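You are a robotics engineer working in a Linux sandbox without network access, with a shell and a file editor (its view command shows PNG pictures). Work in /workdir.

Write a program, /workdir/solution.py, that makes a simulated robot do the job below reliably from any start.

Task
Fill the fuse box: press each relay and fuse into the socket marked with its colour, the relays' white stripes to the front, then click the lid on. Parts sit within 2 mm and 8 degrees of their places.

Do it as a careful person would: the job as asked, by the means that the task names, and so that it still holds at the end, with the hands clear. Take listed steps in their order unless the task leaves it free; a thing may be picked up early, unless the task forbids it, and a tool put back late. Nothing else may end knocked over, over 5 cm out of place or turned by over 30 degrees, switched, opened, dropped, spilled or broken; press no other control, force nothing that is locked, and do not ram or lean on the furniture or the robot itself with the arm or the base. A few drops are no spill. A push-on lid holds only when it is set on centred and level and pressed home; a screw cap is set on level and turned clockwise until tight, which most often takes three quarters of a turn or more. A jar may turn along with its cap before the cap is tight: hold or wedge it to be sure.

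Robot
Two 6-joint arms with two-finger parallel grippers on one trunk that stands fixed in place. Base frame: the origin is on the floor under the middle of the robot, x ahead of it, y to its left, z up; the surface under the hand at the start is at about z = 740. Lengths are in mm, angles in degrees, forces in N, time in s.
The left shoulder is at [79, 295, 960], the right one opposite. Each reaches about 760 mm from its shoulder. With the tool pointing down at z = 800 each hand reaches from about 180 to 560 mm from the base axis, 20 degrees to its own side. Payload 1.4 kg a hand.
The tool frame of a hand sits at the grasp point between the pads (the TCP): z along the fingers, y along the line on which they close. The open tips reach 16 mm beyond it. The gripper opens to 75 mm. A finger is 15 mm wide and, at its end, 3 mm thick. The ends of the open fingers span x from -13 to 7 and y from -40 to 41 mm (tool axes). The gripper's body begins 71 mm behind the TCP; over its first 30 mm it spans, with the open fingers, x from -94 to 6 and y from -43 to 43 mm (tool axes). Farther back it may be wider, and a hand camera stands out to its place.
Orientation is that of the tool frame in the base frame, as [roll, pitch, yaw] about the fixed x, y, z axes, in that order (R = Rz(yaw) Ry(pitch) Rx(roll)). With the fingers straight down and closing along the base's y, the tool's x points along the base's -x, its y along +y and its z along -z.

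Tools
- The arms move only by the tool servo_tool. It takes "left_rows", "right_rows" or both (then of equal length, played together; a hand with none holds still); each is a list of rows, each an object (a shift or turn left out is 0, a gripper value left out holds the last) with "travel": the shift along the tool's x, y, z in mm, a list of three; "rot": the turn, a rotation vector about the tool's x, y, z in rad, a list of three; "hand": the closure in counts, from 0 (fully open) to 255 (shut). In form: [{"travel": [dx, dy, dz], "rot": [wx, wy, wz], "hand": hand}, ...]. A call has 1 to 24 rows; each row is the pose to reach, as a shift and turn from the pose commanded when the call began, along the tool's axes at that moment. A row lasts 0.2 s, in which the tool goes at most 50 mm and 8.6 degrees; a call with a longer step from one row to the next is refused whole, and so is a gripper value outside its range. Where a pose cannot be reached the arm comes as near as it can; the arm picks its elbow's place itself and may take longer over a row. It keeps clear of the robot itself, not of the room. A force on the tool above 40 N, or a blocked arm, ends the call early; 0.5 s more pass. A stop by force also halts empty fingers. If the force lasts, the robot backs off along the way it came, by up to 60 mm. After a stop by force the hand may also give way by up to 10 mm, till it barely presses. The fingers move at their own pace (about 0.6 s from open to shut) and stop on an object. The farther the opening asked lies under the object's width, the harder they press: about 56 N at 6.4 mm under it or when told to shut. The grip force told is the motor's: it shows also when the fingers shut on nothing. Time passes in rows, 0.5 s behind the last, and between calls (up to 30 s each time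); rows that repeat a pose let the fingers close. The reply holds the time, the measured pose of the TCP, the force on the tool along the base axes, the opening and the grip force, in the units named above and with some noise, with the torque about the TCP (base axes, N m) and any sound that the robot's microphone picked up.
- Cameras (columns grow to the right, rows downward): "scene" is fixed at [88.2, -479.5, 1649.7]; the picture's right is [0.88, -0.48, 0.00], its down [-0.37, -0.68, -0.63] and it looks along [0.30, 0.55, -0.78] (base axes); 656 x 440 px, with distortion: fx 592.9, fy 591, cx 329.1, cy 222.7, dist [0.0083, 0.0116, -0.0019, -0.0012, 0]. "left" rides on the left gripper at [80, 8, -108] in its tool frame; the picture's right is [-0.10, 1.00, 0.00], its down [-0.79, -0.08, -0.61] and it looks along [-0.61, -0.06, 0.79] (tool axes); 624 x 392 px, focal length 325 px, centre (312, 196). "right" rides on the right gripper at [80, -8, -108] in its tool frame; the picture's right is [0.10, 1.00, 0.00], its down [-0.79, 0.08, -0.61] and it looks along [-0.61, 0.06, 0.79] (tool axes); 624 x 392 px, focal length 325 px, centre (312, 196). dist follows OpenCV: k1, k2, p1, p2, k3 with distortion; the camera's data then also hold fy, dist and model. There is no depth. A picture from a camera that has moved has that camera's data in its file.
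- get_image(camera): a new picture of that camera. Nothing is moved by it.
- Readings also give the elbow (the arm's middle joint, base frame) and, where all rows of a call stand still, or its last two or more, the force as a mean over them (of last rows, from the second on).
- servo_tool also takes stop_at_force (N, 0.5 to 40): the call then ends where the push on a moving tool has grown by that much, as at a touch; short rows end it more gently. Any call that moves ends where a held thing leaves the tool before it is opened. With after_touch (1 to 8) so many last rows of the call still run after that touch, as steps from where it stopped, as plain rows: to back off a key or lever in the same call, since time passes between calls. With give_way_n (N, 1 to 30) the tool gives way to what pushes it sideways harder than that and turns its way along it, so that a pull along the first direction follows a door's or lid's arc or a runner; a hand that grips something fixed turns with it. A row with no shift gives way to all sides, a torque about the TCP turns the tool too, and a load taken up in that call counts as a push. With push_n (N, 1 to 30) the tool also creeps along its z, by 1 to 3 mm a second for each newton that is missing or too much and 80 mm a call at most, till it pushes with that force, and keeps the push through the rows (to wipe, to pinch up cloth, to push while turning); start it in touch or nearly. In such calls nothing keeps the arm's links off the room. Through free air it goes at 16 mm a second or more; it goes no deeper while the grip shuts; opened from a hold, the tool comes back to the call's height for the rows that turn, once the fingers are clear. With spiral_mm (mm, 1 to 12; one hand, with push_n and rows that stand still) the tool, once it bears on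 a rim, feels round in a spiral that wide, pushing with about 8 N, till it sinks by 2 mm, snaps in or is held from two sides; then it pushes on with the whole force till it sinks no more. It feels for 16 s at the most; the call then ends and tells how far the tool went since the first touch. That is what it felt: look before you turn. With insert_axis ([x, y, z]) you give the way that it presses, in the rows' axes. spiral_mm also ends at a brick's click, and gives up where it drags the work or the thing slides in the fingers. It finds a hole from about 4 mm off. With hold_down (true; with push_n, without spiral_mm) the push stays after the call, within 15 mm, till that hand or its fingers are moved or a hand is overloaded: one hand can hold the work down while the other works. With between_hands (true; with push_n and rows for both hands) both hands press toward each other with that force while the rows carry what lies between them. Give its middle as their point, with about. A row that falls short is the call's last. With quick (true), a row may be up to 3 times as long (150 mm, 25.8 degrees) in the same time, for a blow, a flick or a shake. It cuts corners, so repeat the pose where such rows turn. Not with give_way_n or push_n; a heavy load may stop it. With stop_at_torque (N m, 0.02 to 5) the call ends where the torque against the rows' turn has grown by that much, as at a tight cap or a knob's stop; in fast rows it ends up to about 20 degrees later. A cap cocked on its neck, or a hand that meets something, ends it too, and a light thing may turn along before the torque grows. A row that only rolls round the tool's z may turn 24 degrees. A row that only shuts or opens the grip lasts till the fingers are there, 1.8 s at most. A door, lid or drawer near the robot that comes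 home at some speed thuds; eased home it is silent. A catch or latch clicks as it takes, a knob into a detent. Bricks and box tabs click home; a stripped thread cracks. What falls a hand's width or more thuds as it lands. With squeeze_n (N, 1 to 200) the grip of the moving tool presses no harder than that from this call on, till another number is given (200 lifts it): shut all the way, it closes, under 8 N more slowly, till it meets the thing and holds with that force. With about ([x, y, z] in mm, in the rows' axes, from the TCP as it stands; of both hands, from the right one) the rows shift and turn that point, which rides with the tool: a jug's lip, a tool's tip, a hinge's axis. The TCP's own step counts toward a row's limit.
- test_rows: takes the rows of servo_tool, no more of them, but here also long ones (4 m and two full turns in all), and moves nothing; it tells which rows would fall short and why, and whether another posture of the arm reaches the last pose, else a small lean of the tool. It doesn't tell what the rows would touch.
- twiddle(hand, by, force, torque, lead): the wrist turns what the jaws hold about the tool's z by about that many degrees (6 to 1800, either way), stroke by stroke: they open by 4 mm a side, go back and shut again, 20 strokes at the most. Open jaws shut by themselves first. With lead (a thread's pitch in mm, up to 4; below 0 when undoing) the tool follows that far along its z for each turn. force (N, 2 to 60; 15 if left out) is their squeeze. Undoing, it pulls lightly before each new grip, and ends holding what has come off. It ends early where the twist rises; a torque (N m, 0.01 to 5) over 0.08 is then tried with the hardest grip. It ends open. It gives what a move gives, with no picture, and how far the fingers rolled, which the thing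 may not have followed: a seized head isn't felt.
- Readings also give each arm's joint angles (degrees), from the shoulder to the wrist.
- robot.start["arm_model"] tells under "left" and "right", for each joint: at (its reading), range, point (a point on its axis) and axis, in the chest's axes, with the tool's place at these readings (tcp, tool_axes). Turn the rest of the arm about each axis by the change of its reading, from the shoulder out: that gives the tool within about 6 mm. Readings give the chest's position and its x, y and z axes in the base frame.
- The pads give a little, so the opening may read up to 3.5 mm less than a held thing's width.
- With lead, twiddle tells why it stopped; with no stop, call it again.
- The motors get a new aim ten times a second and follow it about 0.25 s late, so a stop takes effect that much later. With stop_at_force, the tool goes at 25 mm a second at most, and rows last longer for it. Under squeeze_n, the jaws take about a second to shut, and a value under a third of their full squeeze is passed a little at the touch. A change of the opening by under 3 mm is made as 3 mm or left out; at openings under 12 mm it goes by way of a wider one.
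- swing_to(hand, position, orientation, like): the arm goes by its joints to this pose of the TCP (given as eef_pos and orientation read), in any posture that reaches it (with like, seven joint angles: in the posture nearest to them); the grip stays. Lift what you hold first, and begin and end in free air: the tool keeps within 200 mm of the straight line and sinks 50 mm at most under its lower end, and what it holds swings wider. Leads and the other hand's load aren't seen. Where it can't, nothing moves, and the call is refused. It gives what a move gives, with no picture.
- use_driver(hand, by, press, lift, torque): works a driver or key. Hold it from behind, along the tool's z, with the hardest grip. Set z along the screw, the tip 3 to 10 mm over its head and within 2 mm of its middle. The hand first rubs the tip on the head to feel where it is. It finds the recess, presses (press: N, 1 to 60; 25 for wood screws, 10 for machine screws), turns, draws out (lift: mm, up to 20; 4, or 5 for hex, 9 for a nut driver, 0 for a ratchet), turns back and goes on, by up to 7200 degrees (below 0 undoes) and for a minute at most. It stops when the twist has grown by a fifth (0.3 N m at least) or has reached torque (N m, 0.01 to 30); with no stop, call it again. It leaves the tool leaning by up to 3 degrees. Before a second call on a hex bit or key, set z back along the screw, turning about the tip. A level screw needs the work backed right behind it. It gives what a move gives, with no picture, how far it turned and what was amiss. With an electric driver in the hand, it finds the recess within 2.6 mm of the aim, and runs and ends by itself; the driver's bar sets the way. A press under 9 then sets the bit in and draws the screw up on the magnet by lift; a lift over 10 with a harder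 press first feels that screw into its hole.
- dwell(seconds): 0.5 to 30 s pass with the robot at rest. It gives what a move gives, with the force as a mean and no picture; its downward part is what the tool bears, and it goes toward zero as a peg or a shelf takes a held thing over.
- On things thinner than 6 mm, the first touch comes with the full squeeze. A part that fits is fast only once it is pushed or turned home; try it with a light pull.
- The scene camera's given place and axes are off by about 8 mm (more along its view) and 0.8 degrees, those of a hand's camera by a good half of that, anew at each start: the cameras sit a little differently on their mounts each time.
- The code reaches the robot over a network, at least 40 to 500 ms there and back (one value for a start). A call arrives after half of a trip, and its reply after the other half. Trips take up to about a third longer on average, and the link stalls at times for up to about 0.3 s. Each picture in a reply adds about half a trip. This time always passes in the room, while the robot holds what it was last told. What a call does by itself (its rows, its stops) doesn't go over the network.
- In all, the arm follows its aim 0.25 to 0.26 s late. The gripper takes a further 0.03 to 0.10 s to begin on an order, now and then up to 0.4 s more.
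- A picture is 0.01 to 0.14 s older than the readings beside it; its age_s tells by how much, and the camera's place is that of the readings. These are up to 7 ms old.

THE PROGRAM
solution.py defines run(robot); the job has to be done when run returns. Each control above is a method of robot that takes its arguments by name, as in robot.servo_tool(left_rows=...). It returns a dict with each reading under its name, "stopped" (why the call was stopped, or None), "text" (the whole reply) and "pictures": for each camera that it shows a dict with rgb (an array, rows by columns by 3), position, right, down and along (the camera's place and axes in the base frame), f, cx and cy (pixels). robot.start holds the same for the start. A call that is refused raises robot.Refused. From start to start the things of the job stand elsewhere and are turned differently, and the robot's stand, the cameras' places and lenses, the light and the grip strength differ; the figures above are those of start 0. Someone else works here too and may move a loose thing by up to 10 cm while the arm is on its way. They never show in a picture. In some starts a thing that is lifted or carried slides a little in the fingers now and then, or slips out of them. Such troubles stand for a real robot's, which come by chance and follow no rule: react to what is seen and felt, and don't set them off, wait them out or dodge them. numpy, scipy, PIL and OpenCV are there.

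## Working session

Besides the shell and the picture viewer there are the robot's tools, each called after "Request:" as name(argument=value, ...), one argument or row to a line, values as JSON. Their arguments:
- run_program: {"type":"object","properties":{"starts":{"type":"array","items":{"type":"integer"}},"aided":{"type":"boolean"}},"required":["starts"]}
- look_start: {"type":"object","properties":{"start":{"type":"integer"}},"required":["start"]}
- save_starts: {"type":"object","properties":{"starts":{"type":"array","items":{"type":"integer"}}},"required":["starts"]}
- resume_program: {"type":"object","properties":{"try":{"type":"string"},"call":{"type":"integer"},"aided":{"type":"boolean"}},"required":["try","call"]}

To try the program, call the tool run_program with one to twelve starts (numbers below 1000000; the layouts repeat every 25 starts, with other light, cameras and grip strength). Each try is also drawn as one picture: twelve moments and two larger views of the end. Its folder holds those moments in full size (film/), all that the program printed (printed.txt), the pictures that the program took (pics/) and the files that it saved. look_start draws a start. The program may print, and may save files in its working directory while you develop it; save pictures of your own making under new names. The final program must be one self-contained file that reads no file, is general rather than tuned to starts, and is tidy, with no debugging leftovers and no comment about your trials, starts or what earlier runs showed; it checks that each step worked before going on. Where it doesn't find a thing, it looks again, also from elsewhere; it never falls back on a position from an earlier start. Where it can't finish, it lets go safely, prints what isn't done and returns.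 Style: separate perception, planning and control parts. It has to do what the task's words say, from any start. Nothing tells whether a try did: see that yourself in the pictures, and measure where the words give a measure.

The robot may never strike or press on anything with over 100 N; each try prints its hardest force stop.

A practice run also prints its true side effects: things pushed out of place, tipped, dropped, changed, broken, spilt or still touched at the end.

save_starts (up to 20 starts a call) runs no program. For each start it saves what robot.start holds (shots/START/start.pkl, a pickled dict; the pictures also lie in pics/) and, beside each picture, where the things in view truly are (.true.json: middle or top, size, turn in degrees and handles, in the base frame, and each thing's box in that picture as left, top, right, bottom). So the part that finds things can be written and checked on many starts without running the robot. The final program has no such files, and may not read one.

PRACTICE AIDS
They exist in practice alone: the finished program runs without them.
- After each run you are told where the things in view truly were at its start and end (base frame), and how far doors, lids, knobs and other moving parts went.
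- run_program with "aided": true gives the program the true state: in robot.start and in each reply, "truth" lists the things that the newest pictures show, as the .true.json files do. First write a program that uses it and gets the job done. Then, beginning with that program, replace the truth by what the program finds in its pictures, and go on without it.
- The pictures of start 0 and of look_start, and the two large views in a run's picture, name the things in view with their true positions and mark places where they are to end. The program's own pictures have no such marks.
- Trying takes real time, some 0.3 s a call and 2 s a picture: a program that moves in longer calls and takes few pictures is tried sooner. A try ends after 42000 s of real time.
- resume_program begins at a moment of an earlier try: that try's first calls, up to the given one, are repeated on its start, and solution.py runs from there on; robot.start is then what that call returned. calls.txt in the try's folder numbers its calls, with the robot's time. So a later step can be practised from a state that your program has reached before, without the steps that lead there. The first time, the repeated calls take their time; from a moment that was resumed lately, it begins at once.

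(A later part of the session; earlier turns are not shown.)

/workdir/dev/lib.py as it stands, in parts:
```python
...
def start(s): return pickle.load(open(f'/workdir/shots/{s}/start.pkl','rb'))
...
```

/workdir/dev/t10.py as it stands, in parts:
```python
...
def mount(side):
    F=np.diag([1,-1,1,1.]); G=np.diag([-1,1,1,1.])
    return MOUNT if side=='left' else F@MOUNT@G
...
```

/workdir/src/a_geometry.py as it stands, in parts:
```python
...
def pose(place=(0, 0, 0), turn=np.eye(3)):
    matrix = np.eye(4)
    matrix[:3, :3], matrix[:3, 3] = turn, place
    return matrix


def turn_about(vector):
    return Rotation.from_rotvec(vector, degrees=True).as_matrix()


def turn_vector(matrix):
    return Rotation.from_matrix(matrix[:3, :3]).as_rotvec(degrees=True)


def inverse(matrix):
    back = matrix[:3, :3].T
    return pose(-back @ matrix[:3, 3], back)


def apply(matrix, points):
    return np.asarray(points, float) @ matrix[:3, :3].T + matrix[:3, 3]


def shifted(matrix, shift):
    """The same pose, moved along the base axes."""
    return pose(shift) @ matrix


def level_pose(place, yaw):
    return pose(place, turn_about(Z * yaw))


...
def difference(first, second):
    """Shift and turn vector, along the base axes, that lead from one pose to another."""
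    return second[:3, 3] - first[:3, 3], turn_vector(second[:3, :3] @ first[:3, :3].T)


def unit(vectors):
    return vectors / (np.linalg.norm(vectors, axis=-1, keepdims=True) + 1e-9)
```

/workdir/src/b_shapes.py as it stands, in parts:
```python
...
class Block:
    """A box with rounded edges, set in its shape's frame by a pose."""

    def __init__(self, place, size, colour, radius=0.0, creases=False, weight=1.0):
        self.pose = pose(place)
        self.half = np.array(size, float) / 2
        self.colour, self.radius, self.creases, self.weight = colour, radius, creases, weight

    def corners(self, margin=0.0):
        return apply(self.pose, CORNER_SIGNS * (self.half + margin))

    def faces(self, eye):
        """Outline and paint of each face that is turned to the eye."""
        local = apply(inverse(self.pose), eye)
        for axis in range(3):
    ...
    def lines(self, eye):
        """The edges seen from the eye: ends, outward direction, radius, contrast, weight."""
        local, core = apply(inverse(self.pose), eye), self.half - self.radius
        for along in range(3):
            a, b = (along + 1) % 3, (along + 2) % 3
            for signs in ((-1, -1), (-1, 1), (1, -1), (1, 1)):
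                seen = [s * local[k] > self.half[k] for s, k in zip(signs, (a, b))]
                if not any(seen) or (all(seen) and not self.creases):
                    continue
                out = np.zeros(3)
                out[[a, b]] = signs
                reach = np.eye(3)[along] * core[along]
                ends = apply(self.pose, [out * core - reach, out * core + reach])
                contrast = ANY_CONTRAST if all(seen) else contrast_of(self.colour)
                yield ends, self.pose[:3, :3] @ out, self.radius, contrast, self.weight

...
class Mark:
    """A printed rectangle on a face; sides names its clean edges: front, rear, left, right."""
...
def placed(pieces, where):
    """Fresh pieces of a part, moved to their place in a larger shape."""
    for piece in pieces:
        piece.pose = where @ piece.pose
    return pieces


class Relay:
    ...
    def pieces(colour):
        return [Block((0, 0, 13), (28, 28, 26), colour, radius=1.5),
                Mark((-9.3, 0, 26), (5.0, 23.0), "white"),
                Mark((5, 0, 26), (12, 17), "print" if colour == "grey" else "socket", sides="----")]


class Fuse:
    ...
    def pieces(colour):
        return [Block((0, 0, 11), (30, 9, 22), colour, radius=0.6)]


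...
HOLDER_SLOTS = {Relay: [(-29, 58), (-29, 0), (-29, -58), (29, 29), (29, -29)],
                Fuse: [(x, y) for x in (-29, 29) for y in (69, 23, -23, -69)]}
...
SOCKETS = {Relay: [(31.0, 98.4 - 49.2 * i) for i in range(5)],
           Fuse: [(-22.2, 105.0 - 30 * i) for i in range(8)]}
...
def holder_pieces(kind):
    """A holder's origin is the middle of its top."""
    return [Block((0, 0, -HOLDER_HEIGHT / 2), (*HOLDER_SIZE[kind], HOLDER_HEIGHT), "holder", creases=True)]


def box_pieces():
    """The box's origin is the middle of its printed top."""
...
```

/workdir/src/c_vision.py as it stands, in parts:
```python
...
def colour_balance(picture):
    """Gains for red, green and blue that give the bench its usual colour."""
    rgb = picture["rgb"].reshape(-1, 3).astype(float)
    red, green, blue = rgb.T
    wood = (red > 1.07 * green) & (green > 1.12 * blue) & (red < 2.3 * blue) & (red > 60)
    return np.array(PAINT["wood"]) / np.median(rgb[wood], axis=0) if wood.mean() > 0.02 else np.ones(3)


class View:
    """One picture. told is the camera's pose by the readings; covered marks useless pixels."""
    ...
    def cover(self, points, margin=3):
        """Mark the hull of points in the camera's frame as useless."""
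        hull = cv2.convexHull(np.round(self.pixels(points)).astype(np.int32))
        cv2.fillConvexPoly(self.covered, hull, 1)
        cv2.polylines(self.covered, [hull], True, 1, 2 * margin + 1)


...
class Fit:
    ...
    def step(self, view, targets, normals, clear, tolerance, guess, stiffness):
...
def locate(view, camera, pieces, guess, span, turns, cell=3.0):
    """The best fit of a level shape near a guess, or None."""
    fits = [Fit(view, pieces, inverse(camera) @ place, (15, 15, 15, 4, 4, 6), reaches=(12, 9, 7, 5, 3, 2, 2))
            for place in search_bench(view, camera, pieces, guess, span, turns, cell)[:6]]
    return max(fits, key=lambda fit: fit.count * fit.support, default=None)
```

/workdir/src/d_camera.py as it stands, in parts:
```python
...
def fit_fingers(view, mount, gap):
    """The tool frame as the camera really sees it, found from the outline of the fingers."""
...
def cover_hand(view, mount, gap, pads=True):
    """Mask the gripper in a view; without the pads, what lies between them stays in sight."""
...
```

View /workdir/view/a.png

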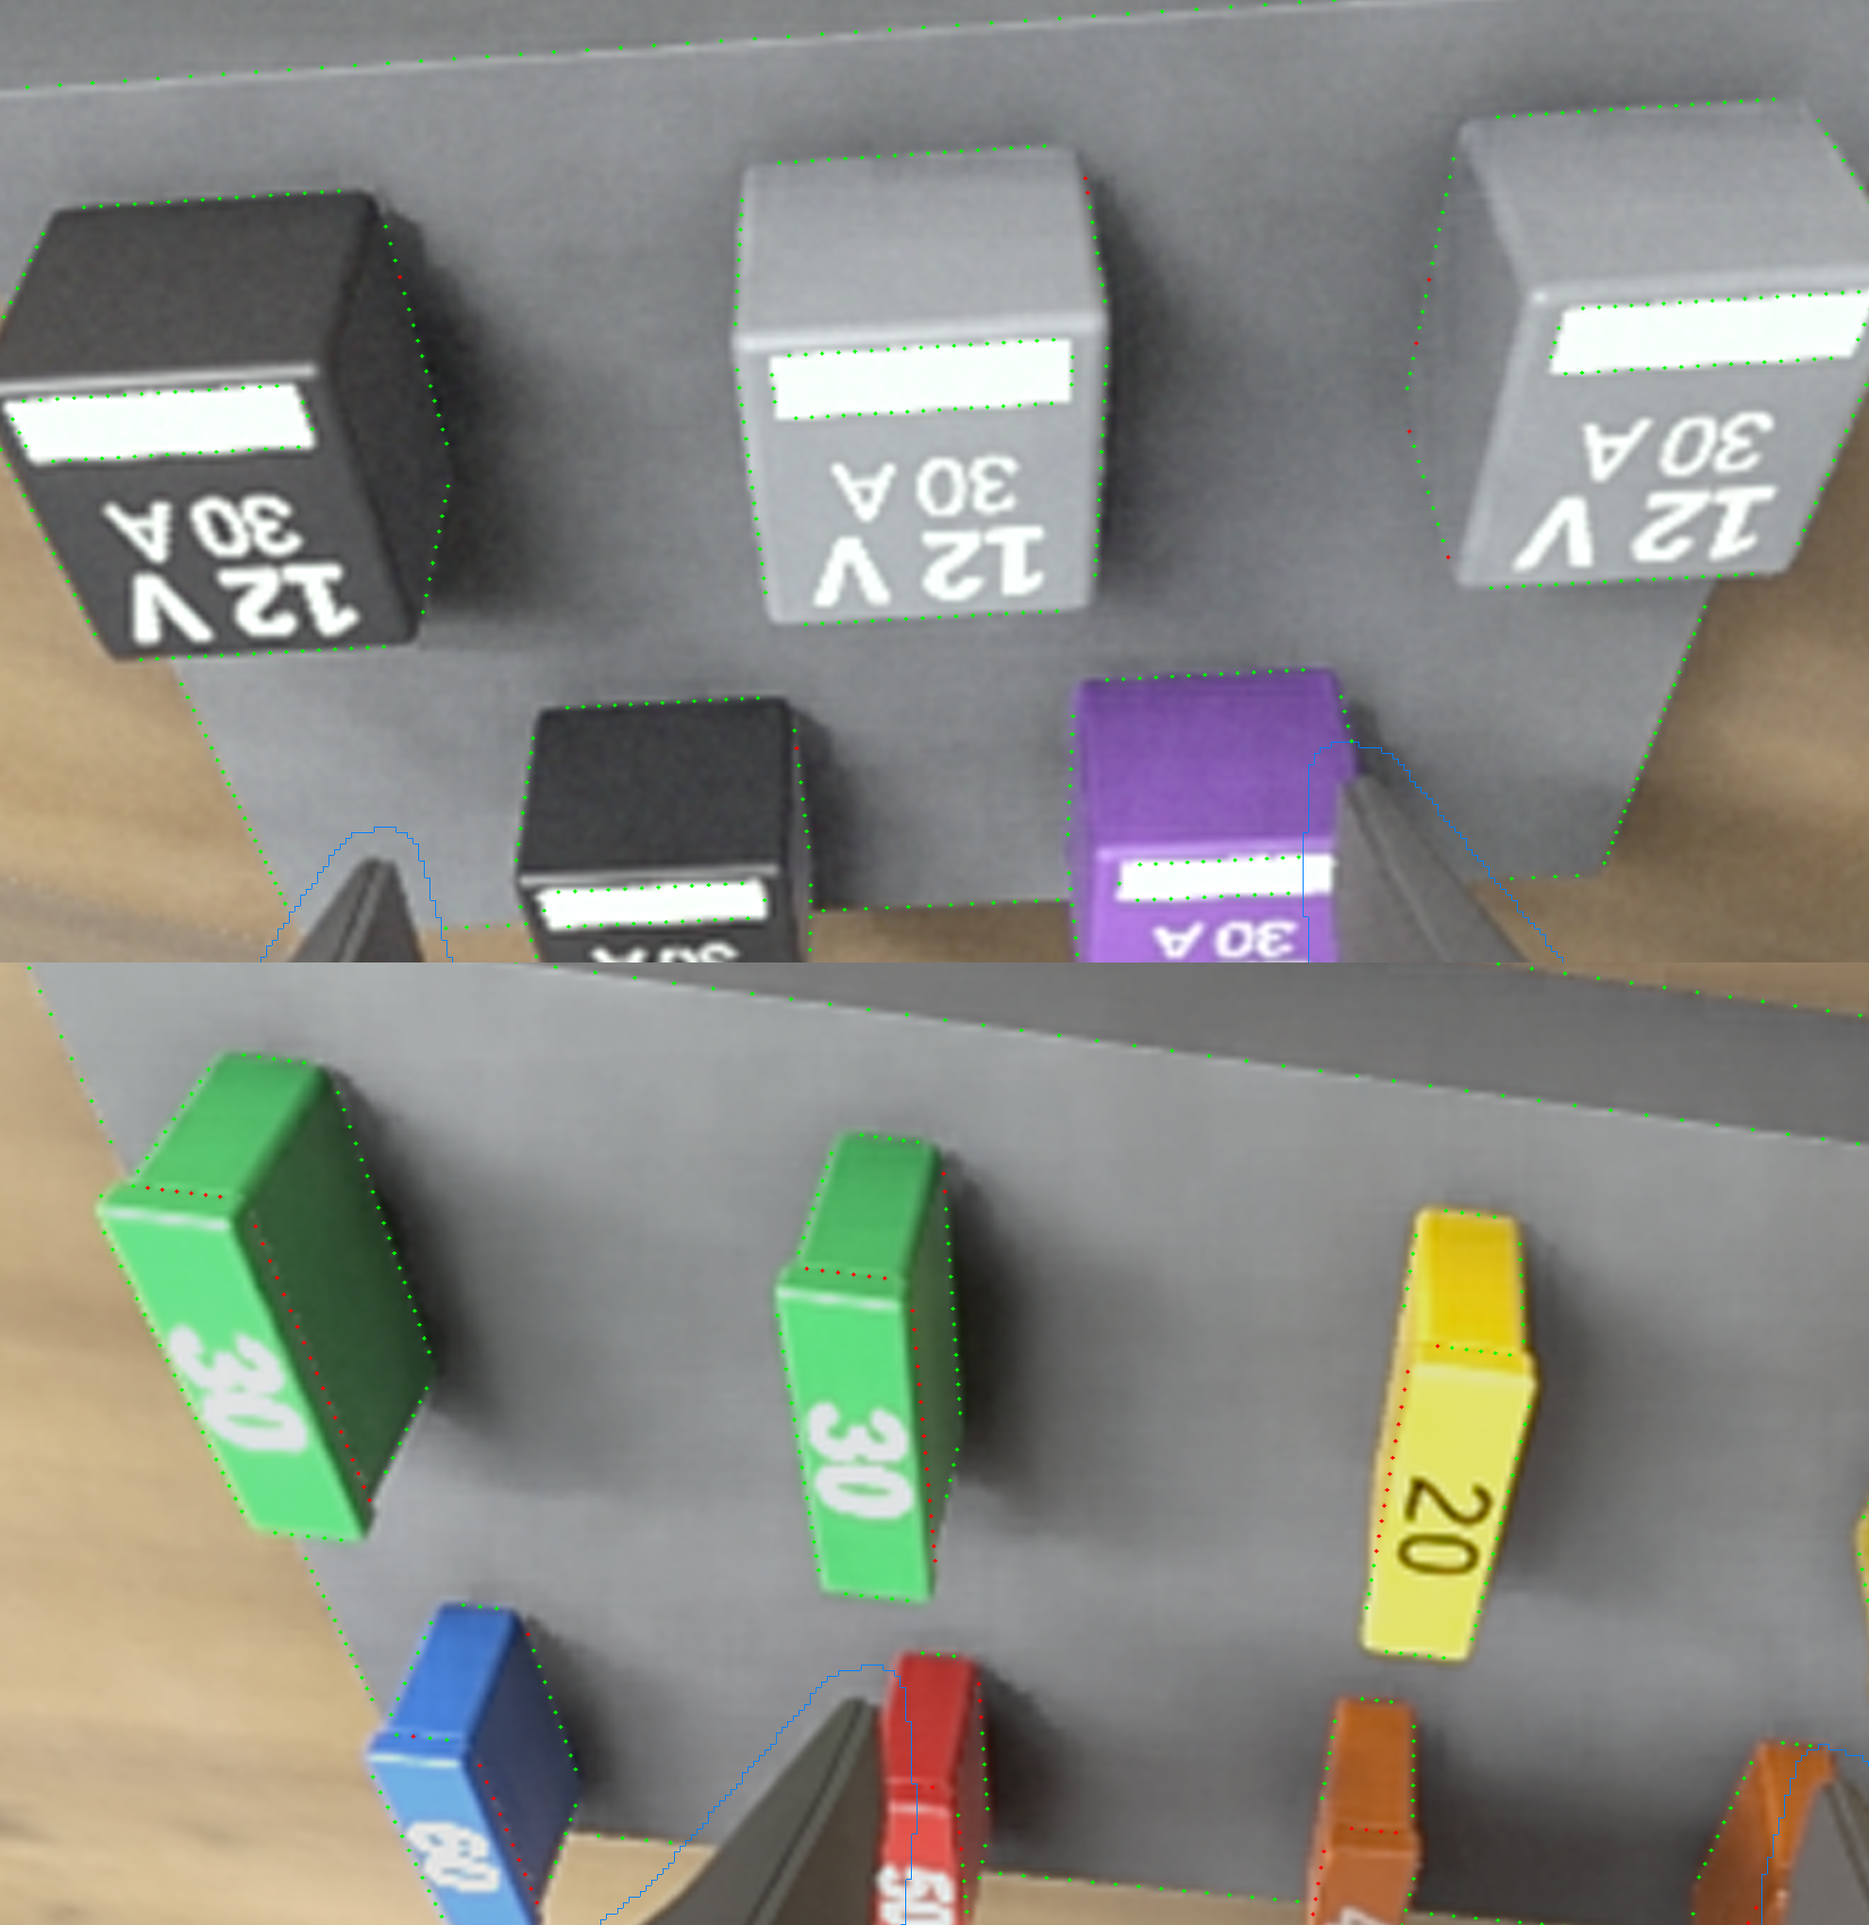

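```bash
cd /workdir; python - <<'E'
p='/workdir/src/b_shapes.py'; s=open(p).read()
s=s.replace('''    """A box with rounded edges, set in its shape's frame by a pose."""

    def __init__(self, place, size, colour, radius=0.0, creases=False, weight=1.0):''','''    """A box with rounded edges, set in its shape's frame by a pose.

    creases: edges between two seen faces show too. joined: the top (1) or bottom (-1) edges don't show.
    """

    def __init__(self, place, size, colour, radius=0.0, creases=False, joined=0, weight=1.0):''')
s=s.replace("self.colour, self.radius, self.creases, self.weight = colour, radius, creases, weight","self.colour, self.radius, self.creases, self.joined, self.weight = colour, radius, creases, joined, weight")
s=s.replace('''                if not any(seen) or (all(seen) and not self.creases):
                    continue
                out = np.zeros(3)
                out[[a, b]] = signs
''','''                out = np.zeros(3)
                out[[a, b]] = signs
                if not any(seen) or (all(seen) and not self.creases) or out[2] * self.joined > 0:
                    continue
''')
s=s.replace('''Block((0, 0, 13), (28, 28, 26), colour, radius=1.5),
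                Mark((-9.3, 0, 26), (5.0, 23.0), "white"),''','''Block((0, 0, 13), (27.8, 27.8, 26), colour, radius=1.5),
                Mark((-9.7, 0, 26), (5.35, 22.4), "white"),''')
s=s.replace('''[Block((0, 0, 11), (30, 9, 22), colour, radius=0.6)]''','''[Block((0, 0, 9.25), (28.4, 8.1, 18.5), colour, radius=0.5, joined=1),
                Block((0, 0, 20.1), (29.9, 9.2, 3.2), colour, radius=0.5, joined=-1)]''')
open(p,'w').write(s)
E
cat > src/m_arm.py <<'E'
# ======================================================================================
# Control: one arm with its gripper and camera
# ======================================================================================

WRIST = np.array([-44.0, 0.0, -186.0])
POINTING_DOWN = np.diag([-1.0, 1.0, -1.0])
FULL_GAP = 75.0


def hand_pose(place, yaw, lean):
    """The tool with its fingers down, leaning forward by lean, and its camera toward the front."""
    return pose(place, turn_about(Z * yaw) @ turn_about(-Y * lean) @ POINTING_DOWN)


def between(first, second, share):
    shift, turn = difference(first, second)
    return pose(first[:3, 3] + share * shift, turn_about(share * turn) @ first[:3, :3])


class Linkage:
    """The arm's joints, to tell which poses it reaches."""
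    JOINTS = [0, 1, 3, 4, 5, 6]

    def __init__(self, start, side):
        model, chest = start["arm_model"][side], np.array(start["chest position"])
        self.rest, self.limits = np.array(model["at"])[self.JOINTS], np.array(model["range"])[self.JOINTS]
        self.points, self.axes = np.array(model["point"])[self.JOINTS] + chest, unit(np.array(model["axis"])[self.JOINTS])
        self.tool = pose(model["tcp"] + chest, Rotation.from_matrix(np.array(model["tool_axes"]).T).as_matrix())

    def forward(self, angles):
        """The tool's pose and how it changes with each joint."""
        chain, points, axes = np.eye(4), [], []
        turns = turn_about(self.axes * (angles - self.rest)[:, None])
        for point, axis, turn in zip(self.points, self.axes, turns):
            points.append(apply(chain, point))
            axes.append(chain[:3, :3] @ axis)
            chain = chain @ pose(point - turn @ point, turn)
        tool = chain @ self.tool
        return tool, np.c_[np.radians(np.cross(axes, tool[:3, 3] - points)), axes].T

    def angles(self, goal):
        """Joint angles that reach a pose, or None."""
        angles, scale = self.rest.copy(), np.array([1, 1, 1, 3, 3, 3])
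        for _ in range(30):
            tool, jacobian = self.forward(angles)
            error, jacobian = np.concatenate(difference(tool, goal)) * scale, jacobian * scale[:, None]
            if np.linalg.norm(error) < 0.05:
                return angles
            change = np.linalg.solve(jacobian.T @ jacobian + 0.01 * np.eye(6), jacobian.T @ error)
            angles += change * min(1, 25 / np.abs(change).max())
        return None

    def margin(self, goal):
        """Degrees left to the nearest joint limit at a pose; below 0 where it isn't reached."""
        angles = self.angles(goal)
        return -90.0 if angles is None else min((angles - self.limits[:, 0]).min(), (self.limits[:, 1] - angles).min())


class Arm:
    """Poses here are believed ones: the readings, turned about the wrist by the sag seen in pictures."""

    def __init__(self, robot, side):
        self.robot, self.side = robot, side
        self.linkage = Linkage(robot.start, side)
        self.sag = np.zeros(3)
        self.take(robot.start)
        picture = robot.start["pictures"][side]
        self.balance = colour_balance(picture)
        view = View(picture, self.balance)
        self.mount = inverse(fit_fingers(view, inverse(self.read) @ view.told, self.gap).seen)

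    def take(self, reply):
        self.reply = reply
        turn = Rotation.from_euler("xyz", reply[self.side + "_orientation"], degrees=True).as_matrix()
        self.read = pose(reply[self.side + "_eef_pos"], turn)
        self.gap, self.force = reply[self.side + "_finger_gap"], np.array(reply[self.side + "_ft_force"])

    def heading(self, tool):
        """The turn about the vertical from the base's x to the arm's plane."""
        out = apply(tool, WRIST) - self.linkage.points[0]
        return turn_about(Z * np.degrees(np.arctan2(out[1], out[0])))

    def sagged(self, tool, sign):
        wrist, turn = apply(tool, WRIST), turn_about(sign * self.heading(tool) @ self.sag)
        return pose(wrist - turn @ wrist, turn) @ tool

    @property
    def tool(self):
        return self.sagged(self.read, 1)

    @property
    def camera(self):
        return self.tool @ self.mount

    def margin(self, goal):
        return self.linkage.margin(self.sagged(goal, -1))

    def level_by(self, seen):
        """Learn the sag from the seen pose of a thing that is known to be level."""
        for _ in range(2):
            up = (self.camera @ seen)[:3, 2]
            self.sag += self.heading(self.read).T @ np.degrees(np.cross(up, Z))

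    def look(self):
        view = View(self.robot.get_image(camera=self.side)["pictures"][self.side], self.balance)
        cover_hand(view, self.mount, self.gap)
        return view

    def play(self, poses, gap=None, **options):
        """Go through read poses, a row each; the command keeps its lead over the readings."""
        for first in range(0, len(poses), 24):
            steps = [inverse(poses[first - 1] if first else self.read) @ row for row in poses[first:first + 24]]
            rows = [{"travel": step[:3, 3].tolist(), "rot": np.radians(turn_vector(step)).tolist()} for step in steps]
            if gap is not None:
                for row in rows:
                    row["hand"] = int(round(np.clip(249.5 * (1 - gap / FULL_GAP), 0, 255))) if gap else 255
            self.take(self.robot.servo_tool(**{self.side + "_rows": rows}, **options))
            if self.reply["stopped"]:
                break
        return self.reply

    def move(self, *goals, pace=35.0, gap=None, settle=1, **options):
        """Go in straight lines through the goals, at most pace mm a row, and ease into the last."""
        corners = [self.read] + [self.sagged(goal, -1) for goal in goals]
        lengths = [max(np.linalg.norm(shift) / pace, np.linalg.norm(turn) / 6.5, 1e-6)
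                   for shift, turn in map(difference, corners, corners[1:])]
        marks = np.r_[0, np.cumsum(lengths)]
        count = int(np.ceil(marks[-1])) + 2
        speeds = np.minimum(np.minimum(0.5 * np.arange(1, count + 1), 0.25 * 2.0 ** np.arange(count)[::-1]), 1)
        poses = []
        for way in np.cumsum(speeds) / speeds.sum() * marks[-1]:
            leg = min(np.searchsorted(marks, way), len(lengths)) - 1
            poses.append(between(corners[leg], corners[leg + 1], (way - marks[leg]) / lengths[leg]))
        return self.play(poses + poses[-1:] * settle, gap, **options)

    def grip(self, gap, **options):
        return self.play([self.read] * 2, gap, **options)


E
cat > dev/x0.py <<'E'
# ---- dev helpers
import pickle, time
np.set_printoptions(suppress=True,precision=2,linewidth=200)
LOG=[]
class Rec:
    def __init__(s,robot): s.r=robot; s.start=robot.start; s.Refused=robot.Refused; s.last=robot.start; s.truth=robot.start.get('truth'); s.n=0
    def __getattr__(s,name):
        def call(**kw):
            r=getattr(s.r,name)(**kw); s.n+=1
            LOG.append(dict(name=name,kw=kw,r=r,last=s.last,n=s.n))
            if name=='get_image': s.truth=r.get('truth')
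            elif name!='test_rows': s.last=r
            return r
        return call
def save(): pickle.dump(LOG,open('log.pkl','wb'))
def tru(robot,name,near):
    c=[t for t in robot.truth if name in t['name']]
    return min(c,key=lambda t:np.linalg.norm(np.array(t['centre'])-near)) if c else None
def P6(T): return np.r_[T[:3,3],turn_vector(T)]
def show(a,tag=''):
    r=a.reply; snd=[l for l in r['text'].split('\n') if 'ound' in l or 'click' in l or 'reach' in l or 'touch' in l]
    print(f'[{a.robot.n}] {tag} t={r["time_s"]:.1f} p',a.read[:3,3],'F',a.force,'gap',a.gap,r[a.side+'_grip_force'],'stop',r['stopped'],snd)
E
cat > dev/x1.py <<'E'
COL={Relay:['grey','grey','black','purple','black'],Fuse:['yellow','yellow','green','green','orange','orange','red','blue']}
def holder_shape(kind,skip=()):
    P=holder_pieces(kind)
    for i,((x,y),c) in enumerate(zip(HOLDER_SLOTS[kind],COL[kind])):
        if i not in skip: P+=placed(kind.pieces(c),pose((x,y,0)))
    return P
def see(a,P,guess,span=0,v=None):
    v=v or a.look()
    f=locate(v,a.camera,P,guess,span,np.arange(-42,43,7) if span>100 else [0]) if span else Fit(v,P,inverse(a.camera)@guess,(8,8,8,2,2,2),reaches=(12,9,7,5,3,2,2))
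    a.level_by(f.seen); W=a.camera@f.seen
    print('   see',P6(W),'sup %.2f'%f.support,f.count,'sag',a.sag)
    return W,v
def inhand(a,v,kind,colour,guess):
    cover_hand(v,a.mount,a.gap,pads=False)
    f=Fit(v,kind.pieces(colour),inverse(a.mount)@guess,(3,1,3,1,4,1))
    G=a.mount@f.seen
    print('   inhand vs guess',P6(inverse(guess)@G),'sup %.2f'%f.support,f.count,'sd',np.sqrt(np.diag(np.linalg.inv(f.information))))
    cover_hand(v,a.mount,a.gap)
    for b in kind.pieces(colour)[:1]: v.cover(apply(f.seen,np.r_[b.corners(),b.corners()*(.8,.8,1)-Z*12]))
    return G
def run(robot):
    robot=Rec(robot)
    try:
        a=Arm(robot,'left'); kind=Relay
        a.move(hand_pose((400,230,930),0,0)); show(a)
        box,v=see(a,box_pieces(),level_pose((525,50,772),0),110)
        a.move(hand_pose((400,330,930),0,0)); show(a)
        H,v=see(a,holder_shape(kind),level_pose((420,300,760),0),200)
        done=[]
        for slot,sock in ((2,1),(0,0)):
            colour=COL[kind][slot]
            grasp=hand_pose((0,0,21),0,20)
            at=lambda: H@pose((*HOLDER_SLOTS[kind][slot],0))@grasp
            a.move(shifted(at(),Z*70),gap=44); show(a)
            H,v=see(a,holder_shape(kind,done),H,30)
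            a.move(shifted(at(),Z*32)); show(a)
            H,v=see(a,holder_shape(kind,done),H)
            a.move(at(),pace=12); show(a,'down')
            H,v=see(a,holder_shape(kind,done),H); print('err',difference(a.tool,at()))
            G=inverse(a.tool)@H@pose((*HOLDER_SLOTS[kind][slot],0))
            a.grip(0); show(a,'shut')
            a.move(shifted(a.tool,Z*25),pace=8); show(a,'up'); done.append(slot)
            v=a.look(); G=inhand(a,v,kind,colour,G); H,v=see(a,holder_shape(kind,done),H,v=v)
            print(tru(robot,'relay',a.tool[:3,3]))
            S=lambda h: box@pose((*SOCKETS[kind][sock],h))@inverse(G)
            a.move(shifted(a.tool,Z*40),S(70),S(40)); show(a)
            v=a.look(); G=inhand(a,v,kind,colour,G); box,v=see(a,box_pieces(),box,25,v=v)
            for h in (20,16,16,13,10,8,6,4,2,0,-2,-4):
                a.move(S(h),pace=6); show(a,'h=%d'%h)
                v=a.look(); G=inhand(a,v,kind,colour,G); box,v=see(a,box_pieces(),box,v=v)
                t=tru(robot,'relay',a.tool[:3,3]); print('   rel',P6(inverse(box@pose((*SOCKETS[kind][sock],0)))@a.tool@G),'truth',t['centre'],{k:t[k] for k in t if k not in('centre','name','box','size')})
                if 'click' in a.reply['text'] or a.reply['stopped']: break
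            print(a.reply['text'])
            a.grip(40); show(a,'open')
            a.move(shifted(a.tool,Z*50)); show(a); a.look(); print(tru(robot,'relay',a.tool[:3,3]))
    finally: save()
E
cat > dev/mk.sh <<'E'
#!/bin/bash
cd /workdir; cat src/[a-y]_*.py "$@" > solution.py; python -m py_compile solution.py
E
chmod +x dev/mk.sh; dev/mk.sh dev/x0.py dev/x1.py; python - <<'E'
exec(open('/workdir/dev/lib.py').read())
S=start(0); print(S.keys()); L=Linkage(S,'left'); t=time.time(); print(L.margin(hand_pose((400,330,930),0,0)),L.margin(hand_pose((550,190,800),0,20)),L.margin(hand_pose((550,240,800),0,20)),time.time()-t, L.limits)
for c,g in ((60,57),(120,40),(160,27.9),(190,18.9),(220,9.9)): print(c/(1-g/75))
E
```

```text
dict_keys(['stopped', 'text', 'time_s', 'left_eef_pos', 'left_orientation', 'left_ft_force', 'left_wrist_torque', 'left_finger_gap', 'left_grip_force', 'left_joint angles', 'left_elbow', 'right_eef_pos', 'right_orientation', 'right_ft_force', 'right_wrist_torque', 'right_finger_gap', 'right_grip_force', 'right_joint angles', 'right_elbow', 'chest position', 'chest axes', 'pictures', 'arm_model'])
18.05329702606538 51.05681500771184 53.244206363813106 0.002330780029296875 [[-148.  173.]
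 [ -88.  118.]
 [   2.  175.]
 [ -88.   88.]
 [   2.  178.]
 [-118.  118.]]
250.0
257.1428571428571
254.77707006369425
254.01069518716577
253.4562211981567
```

```bash
cd /workdir; sed -i 's/249.5 \* (1/254 * (1/' src/m_arm.py; dev/mk.sh dev/x0.py dev/x1.py
```

```text
(no output)
```

Request:
run_program(
  starts=[0],
  aided=true,
)

```text
start 0: the program ran to its end; ended at 92 s after 66 calls; force stops 1, the hardest at 51 N; side effects: none; picture: runs/008_start0/film.png
truly, at the start (base frame, mm): grey relay middle [420.0, 422.0, 767.0], turned -66.0 degrees; black relay middle [444.0, 369.0, 767.0], turned -66.0 degrees; purple relay middle [461.0, 472.0, 767.0], turned -66.0 degrees; black relay middle [485.0, 419.0, 767.0], turned -66.0 degrees; grey relay middle [397.0, 475.0, 767.0], turned -66.0 degrees; orange fuse middle [537.0, -113.0, 765.0], turned -89.0 degrees; yellow fuse middle [479.0, -114.0, 765.0], turned -89.0 degrees; blue fuse middle [538.0, -251.0, 765.0], turned -89.0 degrees; green fuse middle [480.0, -206.0, 765.0], turned -89.0 degrees; red fuse middle [538.0, -205.0, 765.0], turned -89.0 degrees; yellow fuse middle [479.0, -160.0, 765.0], turned -89.0 degrees; orange fuse middle [537.0, -159.0, 765.0], turned -89.0 degrees; green fuse middle [480.0, -252.0, 765.0], turned -89.0 degrees; fuse box lid middle [620.0, 428.0, 773.0], turned -93.0 degrees; relay holder middle [447.0, 434.0, 750.0], turned -66.0 degrees; scrap tray middle [405.0, -670.0, 754.0], turned -90.0 degrees
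truly, at the end (base frame, mm): grey relay middle [420.0, 422.0, 767.0], turned -66.0 degrees; black relay middle [552.0, 170.0, 783.0], turned -90.0 degrees; purple relay middle [461.0, 472.0, 767.0], turned -66.0 degrees; black relay middle [485.0, 419.0, 767.0], turned -66.0 degrees; grey relay middle [649.0, 180.0, 754.0], turned -75.0 degrees; orange fuse middle [537.0, -113.0, 765.0], turned -89.0 degrees; yellow fuse middle [479.0, -114.0, 765.0], turned -89.0 degrees; blue fuse middle [538.0, -251.0, 765.0], turned -89.0 degrees; green fuse middle [480.0, -206.0, 765.0], turned -89.0 degrees; red fuse middle [538.0, -205.0, 765.0], turned -89.0 degrees; yellow fuse middle [479.0, -160.0, 765.0], turned -89.0 degrees; orange fuse middle [537.0, -159.0, 765.0], turned -89.0 degrees; green fuse middle [480.0, -252.0, 765.0], turned -89.0 degrees; fuse box lid middle [620.0, 428.0, 773.0], turned -93.0 degrees; leaflet middle [811.0, 94.0, 873.0], turned -90.0 degrees; relay holder middle [447.0, 434.0, 750.0], turned -66.0 degrees
.03 768.04   0.     0.    -5.91] sup 0.23 150 sag [  6.71 -13.09   0.  ]
   rel [-0.6  -1.83 22.25  0.57 -4.92 -1.39] truth [573.0, 226.0, 796.0] {'yaw': -94.0, 'tilt': 13, 'foot_top_z': [773.0, 818.0]}
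[62] h=10 t=87.7 p [596.4 221.6 812.2] F [-10.8   2.2  -4.7] gap 27.3 56.9 stop stopped in row 4 (left hand): the force on the tool passed its limit at 51 N (the readings are from after the stop); the commanded pose is now the measured one ["left hand out of reach, approached as far as the arm can: row 3 (row 3: the arm can't take that pose from this posture; short by 3.0 mm and 2.0 degrees)"]
   inhand vs guess [ 1.38 -0.27 -0.78 -0.01 -0.28  0.19] sup 0.98 92 sd [0.44 0.23 0.31 0.62 0.33 0.72]
   see [608.19 142.04 768.42   0.     0.    -7.25] sup 0.24 130 sag [  6.26 -17.86   0.  ]
   rel [  9.29   0.72  30.41  -0.51 -10.95  -0.38] truth [582.0, 224.0, 811.0] {'yaw': -95.0, 'tilt': 11, 'foot_top_z': [789.0, 833.0]}
time_s: 87.7
left_eef_pos: [596.4, 221.6, 812.2]
left_orientation: [-171.9, 13.5, 175.8]
left_ft_force: [-10.8, 2.2, -4.7]
left_wrist_torque: [-0.05, 0.06, -0.02]
left_finger_gap: 27.3
left_grip_force: 56.9
left_joint angles: [5.8, 78.4, 0.0, 16.0, 71.9, 82.3, 1.6]
left_elbow: [337.0, 272.1, 1012.9]
left hand out of reach, approached as far as the arm can: row 3 (row 3: the arm can't take that pose from this posture; short by 3.0 mm and 2.0 degrees)
right_eef_pos: [280.6, -434.8, 968.0]
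right_orientation: [-179.7, -0.3, 179.7]
right_ft_force: [0.2, 0.4, -0.7]
right_wrist_torque: [0.03, 0.0, 0.05]
right_finger_gap: 75.0
right_grip_force: 0.1
right_joint angles: [-26.8, 5.6, 0.0, 101.5, 73.0, 90.4, -26.5]
right_elbow: [101.0, -321.1, 1223.0]
left joints allow a turn about the tool's z of: [120.0, -120.0]
chest position: [-0.0, 0.1, 959.9]
chest axes: [[1.0, 0.0, 0.0], [0.0, 1.0, 0.0], [0.0, 0.0, 1.0]]
stops so far: 1, the hardest at 51 N
stopped in row 4 (left hand): the force on the tool passed its limit at 51 N (the readings are from after the stop); the commanded pose is now the measured one
[64] open t=89.8 p [600.3 220.4 819.4] F [ 1.3  0.4 -3.3] gap 40.3 0.0 stop None []
[65]  t=91.1 p [601.4 220.8 831.5] F [-0.9  1.  -0.7] gap 40.3 0.1 stop None ["left hand out of reach, approached as far as the arm can: row 2 (row 2: the arm can't take that pose from this posture; short by 23.0 mm and 0.0 degrees)"]
{'name': 'grey relay', 'centre': [649.0, 180.0, 754.0], 'size': [28.0, 28.0, 38.0], 'yaw': -75.0, 'tilt': 90, 'foot_top_z': [740.0, 768.0]}
```

```bash
cd /workdir; head -c 9000 runs/008_start0/printed.txt; ls runs/008_start0 runs/008_start0/pics | head -50
```

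```text
[1]  t=2.1 p [400.4 230.  929.5] F [-3.9  0.5 -0.7] gap 75.0 0.2 stop None []
   see [505.61 117.72 782.11  -0.    -0.    -1.95] sup 0.99 439 sag [0.12 2.78 0.  ]
[3]  t=5.4 p [407.7 331.4 928.3] F [3.8 1.4 1.4] gap 75.0 0.1 stop None []
   see [439.77 432.04 761.97   0.    -0.    21.83] sup 0.98 484 sag [-0.3   3.45  0.  ]
[5]  t=8.9 p [445.7 368.3 853.8] F [ 2.7 -0.4 -0.3] gap 44.0 0.0 stop None []
   see [438.67 432.33 763.8    0.     0.    22.32] sup 0.96 589 sag [-1.17  3.43  0.  ]
[7]  t=11.5 p [444.8 372.  821. ] F [-0.4  0.6  1.6] gap 44.0 0.0 stop None []
   see [438.51 431.65 763.26   0.     0.    22.24] sup 0.95 669 sag [-1.25  3.4   0.  ]
[9] down t=14.2 p [444.6 373.4 785. ] F [-0.5 -1.4  1.4] gap 44.0 0.0 stop None []
   see [438.65 432.26 762.97   0.     0.    22.33] sup 0.86 521 sag [-1.35  3.35  0.  ]
err (array([-0.58,  0.41,  0.76]), array([ 0.22,  0.23, -0.19]))
[11] shut t=16.4 p [444.5 373.3 784.6] F [3.6 0.  3.1] gap 27.0 56.1 stop None []
[12] up t=18.8 p [445.3 373.6 807.7] F [ 0.9  0.3 -3. ] gap 27.0 55.8 stop None []
   inhand vs guess [-0.25 -0.5   0.69 -0.    0.24  0.19] sup 0.99 93 sd [0.43 0.21 0.3  0.5  0.35 0.63]
   see [438.29 431.76 763.88  -0.    -0.    22.21] sup 0.94 486 sag [-1.26  3.55  0.  ]
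{'name': 'black relay', 'centre': [444.0, 370.0, 790.0], 'size': [28.0, 28.0, 38.0], 'yaw': -66.0, 'tilt': 0, 'foot_top_z': [771.0, 808.0]}
[14]  t=22.8 p [550.1 169.  844. ] F [-5.6  0.2  0.3] gap 27.0 55.9 stop None []
   inhand vs guess [ 0.12 -0.01 -0.15  0.04  0.16 -0.04] sup 1.00 94 sd [0.4  0.21 0.28 0.5  0.34 0.62]
   see [508.55 118.12 782.27  -0.     0.    -1.62] sup 1.00 741 sag [-0.66  3.35  0.  ]
[16] h=20 t=25.7 p [553.1 164.7 823.7] F [-4.7  0.7  1.3] gap 27.0 56.2 stop None []
   inhand vs guess [-0.46  0.24  0.45  0.26 -0.28  0.09] sup 0.97 91 sd [0.48 0.22 0.33 0.53 0.34 0.64]
   see [508.2  117.32 782.15  -0.     0.    -1.7 ] sup 1.00 826 sag [-0.63  3.4   0.  ]
   rel [ 0.22  0.71 20.54  0.54 -0.09 -0.16] truth [551.0, 170.0, 806.0] {'yaw': -90.0, 'tilt': 0, 'foot_top_z': [787.0, 824.0]}
[18] h=16 t=28.1 p [553.7 164.2 820.4] F [-0.6  0.3  1.1] gap 27.0 55.5 stop None []
   inhand vs guess [ 0.19 -0.17 -0.24 -0.11  0.21  0.08] sup 0.96 89 sd [0.45 0.23 0.31 0.53 0.34 0.65]
   see [508.53 117.59 781.95   0.    -0.    -1.6 ] sup 1.00 849 sag [-0.67  3.34  0.  ]
   rel [ 0.99 -0.58 17.19  0.1  -0.02 -0.17] truth [551.0, 169.0, 803.0] {'yaw': -90.0, 'tilt': 0, 'foot_top_z': [784.0, 821.0]}
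[20] h=16 t=30.5 p [550.6 165.  815.7] F [ 4.7 -1.7 -1. ] gap 27.0 55.9 stop None []
   inhand vs guess [-0.1   0.18  0.04  0.19  0.07 -0.04] sup 1.00 94 sd [0.47 0.24 0.32 0.54 0.35 0.67]
   see [508.26 117.76 782.78  -0.     0.    -1.6 ] sup 1.00 872 sag [-0.64  3.46  0.  ]
   rel [-2.45  0.28 11.72  0.18  0.45  0.11] truth [548.0, 170.0, 797.0] {'yaw': -90.0, 'tilt': 0, 'foot_top_z': [778.0, 816.0]}
[22] h=13 t=32.8 p [554.  164.6 818.1] F [ 3.6 -1.8 -0.5] gap 27.0 55.8 stop None []
   inhand vs guess [ 0.14 -0.16 -0.1  -0.18 -0.    0.14] sup 0.95 88 sd [0.46 0.22 0.31 0.52 0.34 0.65]
   see [508.71 118.53 782.67  -0.     0.    -1.59] sup 1.00 871 sag [-0.61  3.45  0.  ]
   rel [ 0.91 -1.1  14.02 -0.53 -0.07  0.22] truth [551.0, 169.0, 799.0] {'yaw': -90.0, 'tilt': 1, 'foot_top_z': [780.0, 818.0]}
[24] h=10 t=35.2 p [553.8 164.2 815.9] F [-7.1  1.4 -0.7] gap 27.0 55.9 stop None []
   inhand vs guess [ 0.31 -0.01 -0.16  0.05 -0.09 -0.18] sup 0.95 89 sd [0.49 0.21 0.32 0.5  0.35 0.65]
   see [508.28 117.86 781.96   0.    -0.    -1.66] sup 1.00 874 sag [-0.7   3.38  0.  ]
   rel [ 1.57 -1.14 12.39 -0.49 -0.2   0.04] truth [552.0, 169.0, 798.0] {'yaw': -90.0, 'tilt': 1, 'foot_top_z': [779.0, 817.0]}
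[26] h=8 t=37.5 p [552.2 165.  812.7] F [ 3.2 -0.9  4.3] gap 27.0 56.2 stop None []
   inhand vs guess [-0.26  0.13  0.18  0.14  0.04 -0.03] sup 0.97 91 sd [0.47 0.24 0.32 0.53 0.35 0.66]
   see [508.15 117.3  781.84   0.    -0.    -1.61] sup 1.00 879 sag [-0.79  3.35  0.  ]
   rel [-0.12  0.07  9.47 -0.16 -0.27  0.07] truth [550.0, 170.0, 795.0] {'yaw': -90.0, 'tilt': 1, 'foot_top_z': [776.0, 814.0]}
[28] h=6 t=39.8 p [554.  165.1 810.2] F [-5.2  1.7  3.8] gap 27.0 55.7 stop None []
   inhand vs guess [-0.06 -0.    0.04 -0.02  0.03  0.05] sup 0.98 92 sd [0.47 0.23 0.32 0.53 0.34 0.66]
   see [508.46 117.38 781.35   0.    -0.    -1.69] sup 1.00 874 sag [-0.79  3.24  0.  ]
   rel [ 1.63  0.14  7.55  0.03 -0.35 -0.29] truth [552.0, 170.0, 793.0] {'yaw': -91.0, 'tilt': 1, 'foot_top_z': [774.0, 812.0]}
[30] h=4 t=42.1 p [553.4 164.  809. ] F [-1.1  0.9  6.2] gap 27.0 55.6 stop None []
   inhand vs guess [ 0.28 -0.02 -0.15  0.05 -0.06 -0.05] sup 0.93 87 sd [0.55 0.24 0.36 0.53 0.36 0.67]
   see [507.99 116.48 780.87  -0.     0.    -1.69] sup 1.00 875 sag [-0.73  3.22  0.  ]
   rel [ 1.9   0.13  6.69  0.07 -0.45 -0.18] truth [552.0, 170.0, 792.0] {'yaw': -90.0, 'tilt': 1, 'foot_top_z': [773.0, 811.0]}
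[32] h=2 t=44.5 p [553.2 163.2 805.8] F [1.1 0.7 9.4] gap 27.0 56.0 stop None []
   inhand vs guess [-6.43  0.87  3.48 -0.32  1.73 -0.1 ] sup 0.86 84 sd [0.49 0.27 0.3  0.6  0.31 0.75]
   see [508.02 115.85 780.25  -0.     0.    -1.85] sup 1.00 864 sag [-0.7   3.13  0.  ]
   rel [-4.56  0.98  7.58 -0.15  1.18 -0.09] truth [552.0, 170.0, 789.0] {'yaw': -90.0, 'tilt': 1, 'foot_top_z': [770.0, 808.0]}
[34] h=0 t=47.1 p [553.1 163.8 802.4] F [-0.6  0.1 18.5] gap 27.0 55.8 stop None []
   inhand vs guess [ 1.25 -0.17 -0.62 -0.02 -0.32  0.02] sup 0.92 90 sd [0.45 0.26 0.3  0.57 0.32 0.68]
   see [508.62 116.34 778.79   0.    -0.    -1.72] sup 1.00 876 sag [-0.73  2.96  0.  ]
   rel [-3.34  0.72  5.04  0.24  0.62 -0.02] truth [552.0, 170.0, 788.0] {'yaw': -90.0, 'tilt': 1, 'foot_top_z': [769.0, 806.0]}
[36] h=-2 t=49.7 p [553.1 164.6 797.3] F [-8.5  2.7 22.2] gap 27.0 55.8 stop None []
   inhand vs guess [-0.34  0.01  0.18 -0.04  0.14 -0.04] sup 0.89 87 sd [0.41 0.24 0.28 0.56 0.31 0.68]
   see [508.84 117.19 777.79  -0.     0.    -1.62] sup 1.00 922 sag [-0.68  2.9   0.  ]
   rel [-3.6   0.73  1.18  0.23  0.78 -0.05] truth [552.0, 170.0, 783.0] {'yaw': -90.0, 'tilt': 1, 'foot_top_z': [765.0, 802.0]}
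[38] h=-4 t=52.3 p [553.8 165.3 795.3] F [-11.8   3.4  29.3] gap 27.0 55.9 stop None []
   inhand vs guess [-0.47  0.01  0.28  0.01  0.86 -0.06] sup 0.88 86 sd [0.41 0.24 0.27 0.56 0.31 0.69]
   see [509.73 118.04 776.14  -0.     0.    -1.61] sup 1.00 918 sag [-0.59  2.79  0.  ]
   rel [-3.72  0.74  1.13  0.21  1.41 -0.15] truth [552.0, 170.0, 783.0] {'yaw': -90.0, 'tilt': 0, 'foot_top_z': [764.0, 802.0]}
time_s: 52.3
left_eef_pos: [553.8, 165.3, 795.3]
left_orientation: [-179.7, 24.3, 178.5]
left_ft_force: [-11.8, 3.4, 29.3]
left_wrist_torque: [-0.08, -0.01, 0.01]
left_finger_gap: 27.0
left_grip_force: 55.9
left_joint angles: [16.0, 49.8, 0.0, 76.7, 29.8, 95.6, 13.2]
left_elbow: [272.9, 239.2, 1130.0]
right_eef_pos: [280.5, -434.8, 967.9]
right_orientation: [-179.7, -0.3, 179.7]
right_ft_force: [0.7, -1.0, 0.5]
right_wrist_torque: [0.0, 0.02, -0.06]
right_finger_gap: 75.0
right_grip_force: 0.0
right_joint angles: [-26.8, 5.6, 0.0, 101.5, 73.0, 90.4, -26.5]
right_elbow: [101.0, -321.1, 1223.0]
left joints allow a turn about the tool's z of: [130.0, -100.0]
chest position: [-0.8, -0.2, 960.3]
chest axes: [[1.0, 0.0, 0.0008], [0.0, 1.0, 0.0001], [-0.0008, -0.0001, 1.0]]
[40] open t=54.5 p [555.9 164.3 794.2] F [-7.   0.1 27.6] gap 40.0 0.1 stop None []
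[41]  t=56.3 p [559.5 163.8 828.4] F [ 0.3 -1.1 -1.9] gap 40.0 0.0 stop None []
{'name': 'black relay', 'centre': [552.0, 170.0, 783.0], 'size': [28.0, 28.0, 38.0], 'yaw': -90.0, 'tilt': 0, 'foot_top_z': [765.0, 802.0]}
[43]  t=60.6 p [395.7 481.3 855. ] F [ 2.4  1.7 -0.4] gap 44.0 0.1 stop None []
   see [435.63 430.37 764.32   0.     0.    22.22] sup 0.96 550 sag [-1.49  3.84  0.  ]
[45]  t=63.1 p [394.7 481.8 822.2] F [-3.7 -0.8  1.5] gap 44.0 0.1 stop None []
   see [436.27 429.52 764.2    0.     0.    22.12] sup 0.96 561 sag [-1.66  3.75  0.  ]
[47] down t=65.8 p [396.7 482.7 787.7] F [ 0.1 -0.5  2.6] gap 44.0 0.2 stop None []
   see [435.98 430.37 763.96   0.     0.    22.31] sup 0.91 493 sag [-1.75  3.72  0.  ]
err (array([-1.44,  1.15, -0.83]), array([-0.15,  0.15,  0.21]))
[49] shut t=67.9 p [396.7 483.7 786.8] F [-2.3 -1.4  1.2] gap 27.3 56.2 stop None []
[50] up t=70.3 p [396.3 483.  807.4] F [-0.3  0.3 -3.3] gap 27.3 56.6 stop None []
   inhand vs guess [ 0.04 -1.32  0.92  0.77  0.34 -0.43] sup 0.97 91 sd [0.42 0.22 0.31 0.56 0.33 0.66]
   see [435.36 430.09 764.91  -0.    -0.    22.47] sup 0.95 405 sag [-1.78  3.95  0.  ]
{'name': 'grey relay', 'centre': [396.0, 474.0, 787.0], 'size': [28.0, 28.0, 38.0], 'yaw': -67.0, 'tilt': 1, 'foot_top_z': [768.0, 806.0]}
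[52]  t=74.6 p [557.6 218.1 840.7] F [ 1.2 -0.4  0.9] gap 27.3 56.5 stop None []
   inhand vs guess [ 1.24 -0.29 -0.77  0.12 -0.14 -0.02] sup 0.98 91 sd [0.43 0.23 0.31 0.62 0.33 0.71]
   see [547.81 139.13 769.46   0.     0.    -3.02] sup 0.29 177 sag [ 4.23 -2.59  0.  ]
[54] h=20 t=78.0 p [574.9 225.4 812.5] F runs/008_start0:
calls.txt
film
film.png
log.pkl
pics
printed.txt
solution.py

runs/008_start0/pics:
000_left.json
000_left.png
000_right.json
000_right.png
000_scene.json
000_scene.png
002_left.json
002_left.png
005_left.json
005_left.png
007_left.json
007_left.png
010_left.json
010_left.png
012_left.json
012_left.png
016_left.json
016_left.png
018_left.json
018_left.png
021_left.json
021_left.png
023_left.json
023_left.png
025_left.json
025_left.png
028_left.json
028_left.png
030_left.json
030_left.png
033_left.json
033_left.png
035_left.json
035_left.png
037_left.json
037_left.png
040_left.json
040_left.png
042_left.json
042_left.png
```

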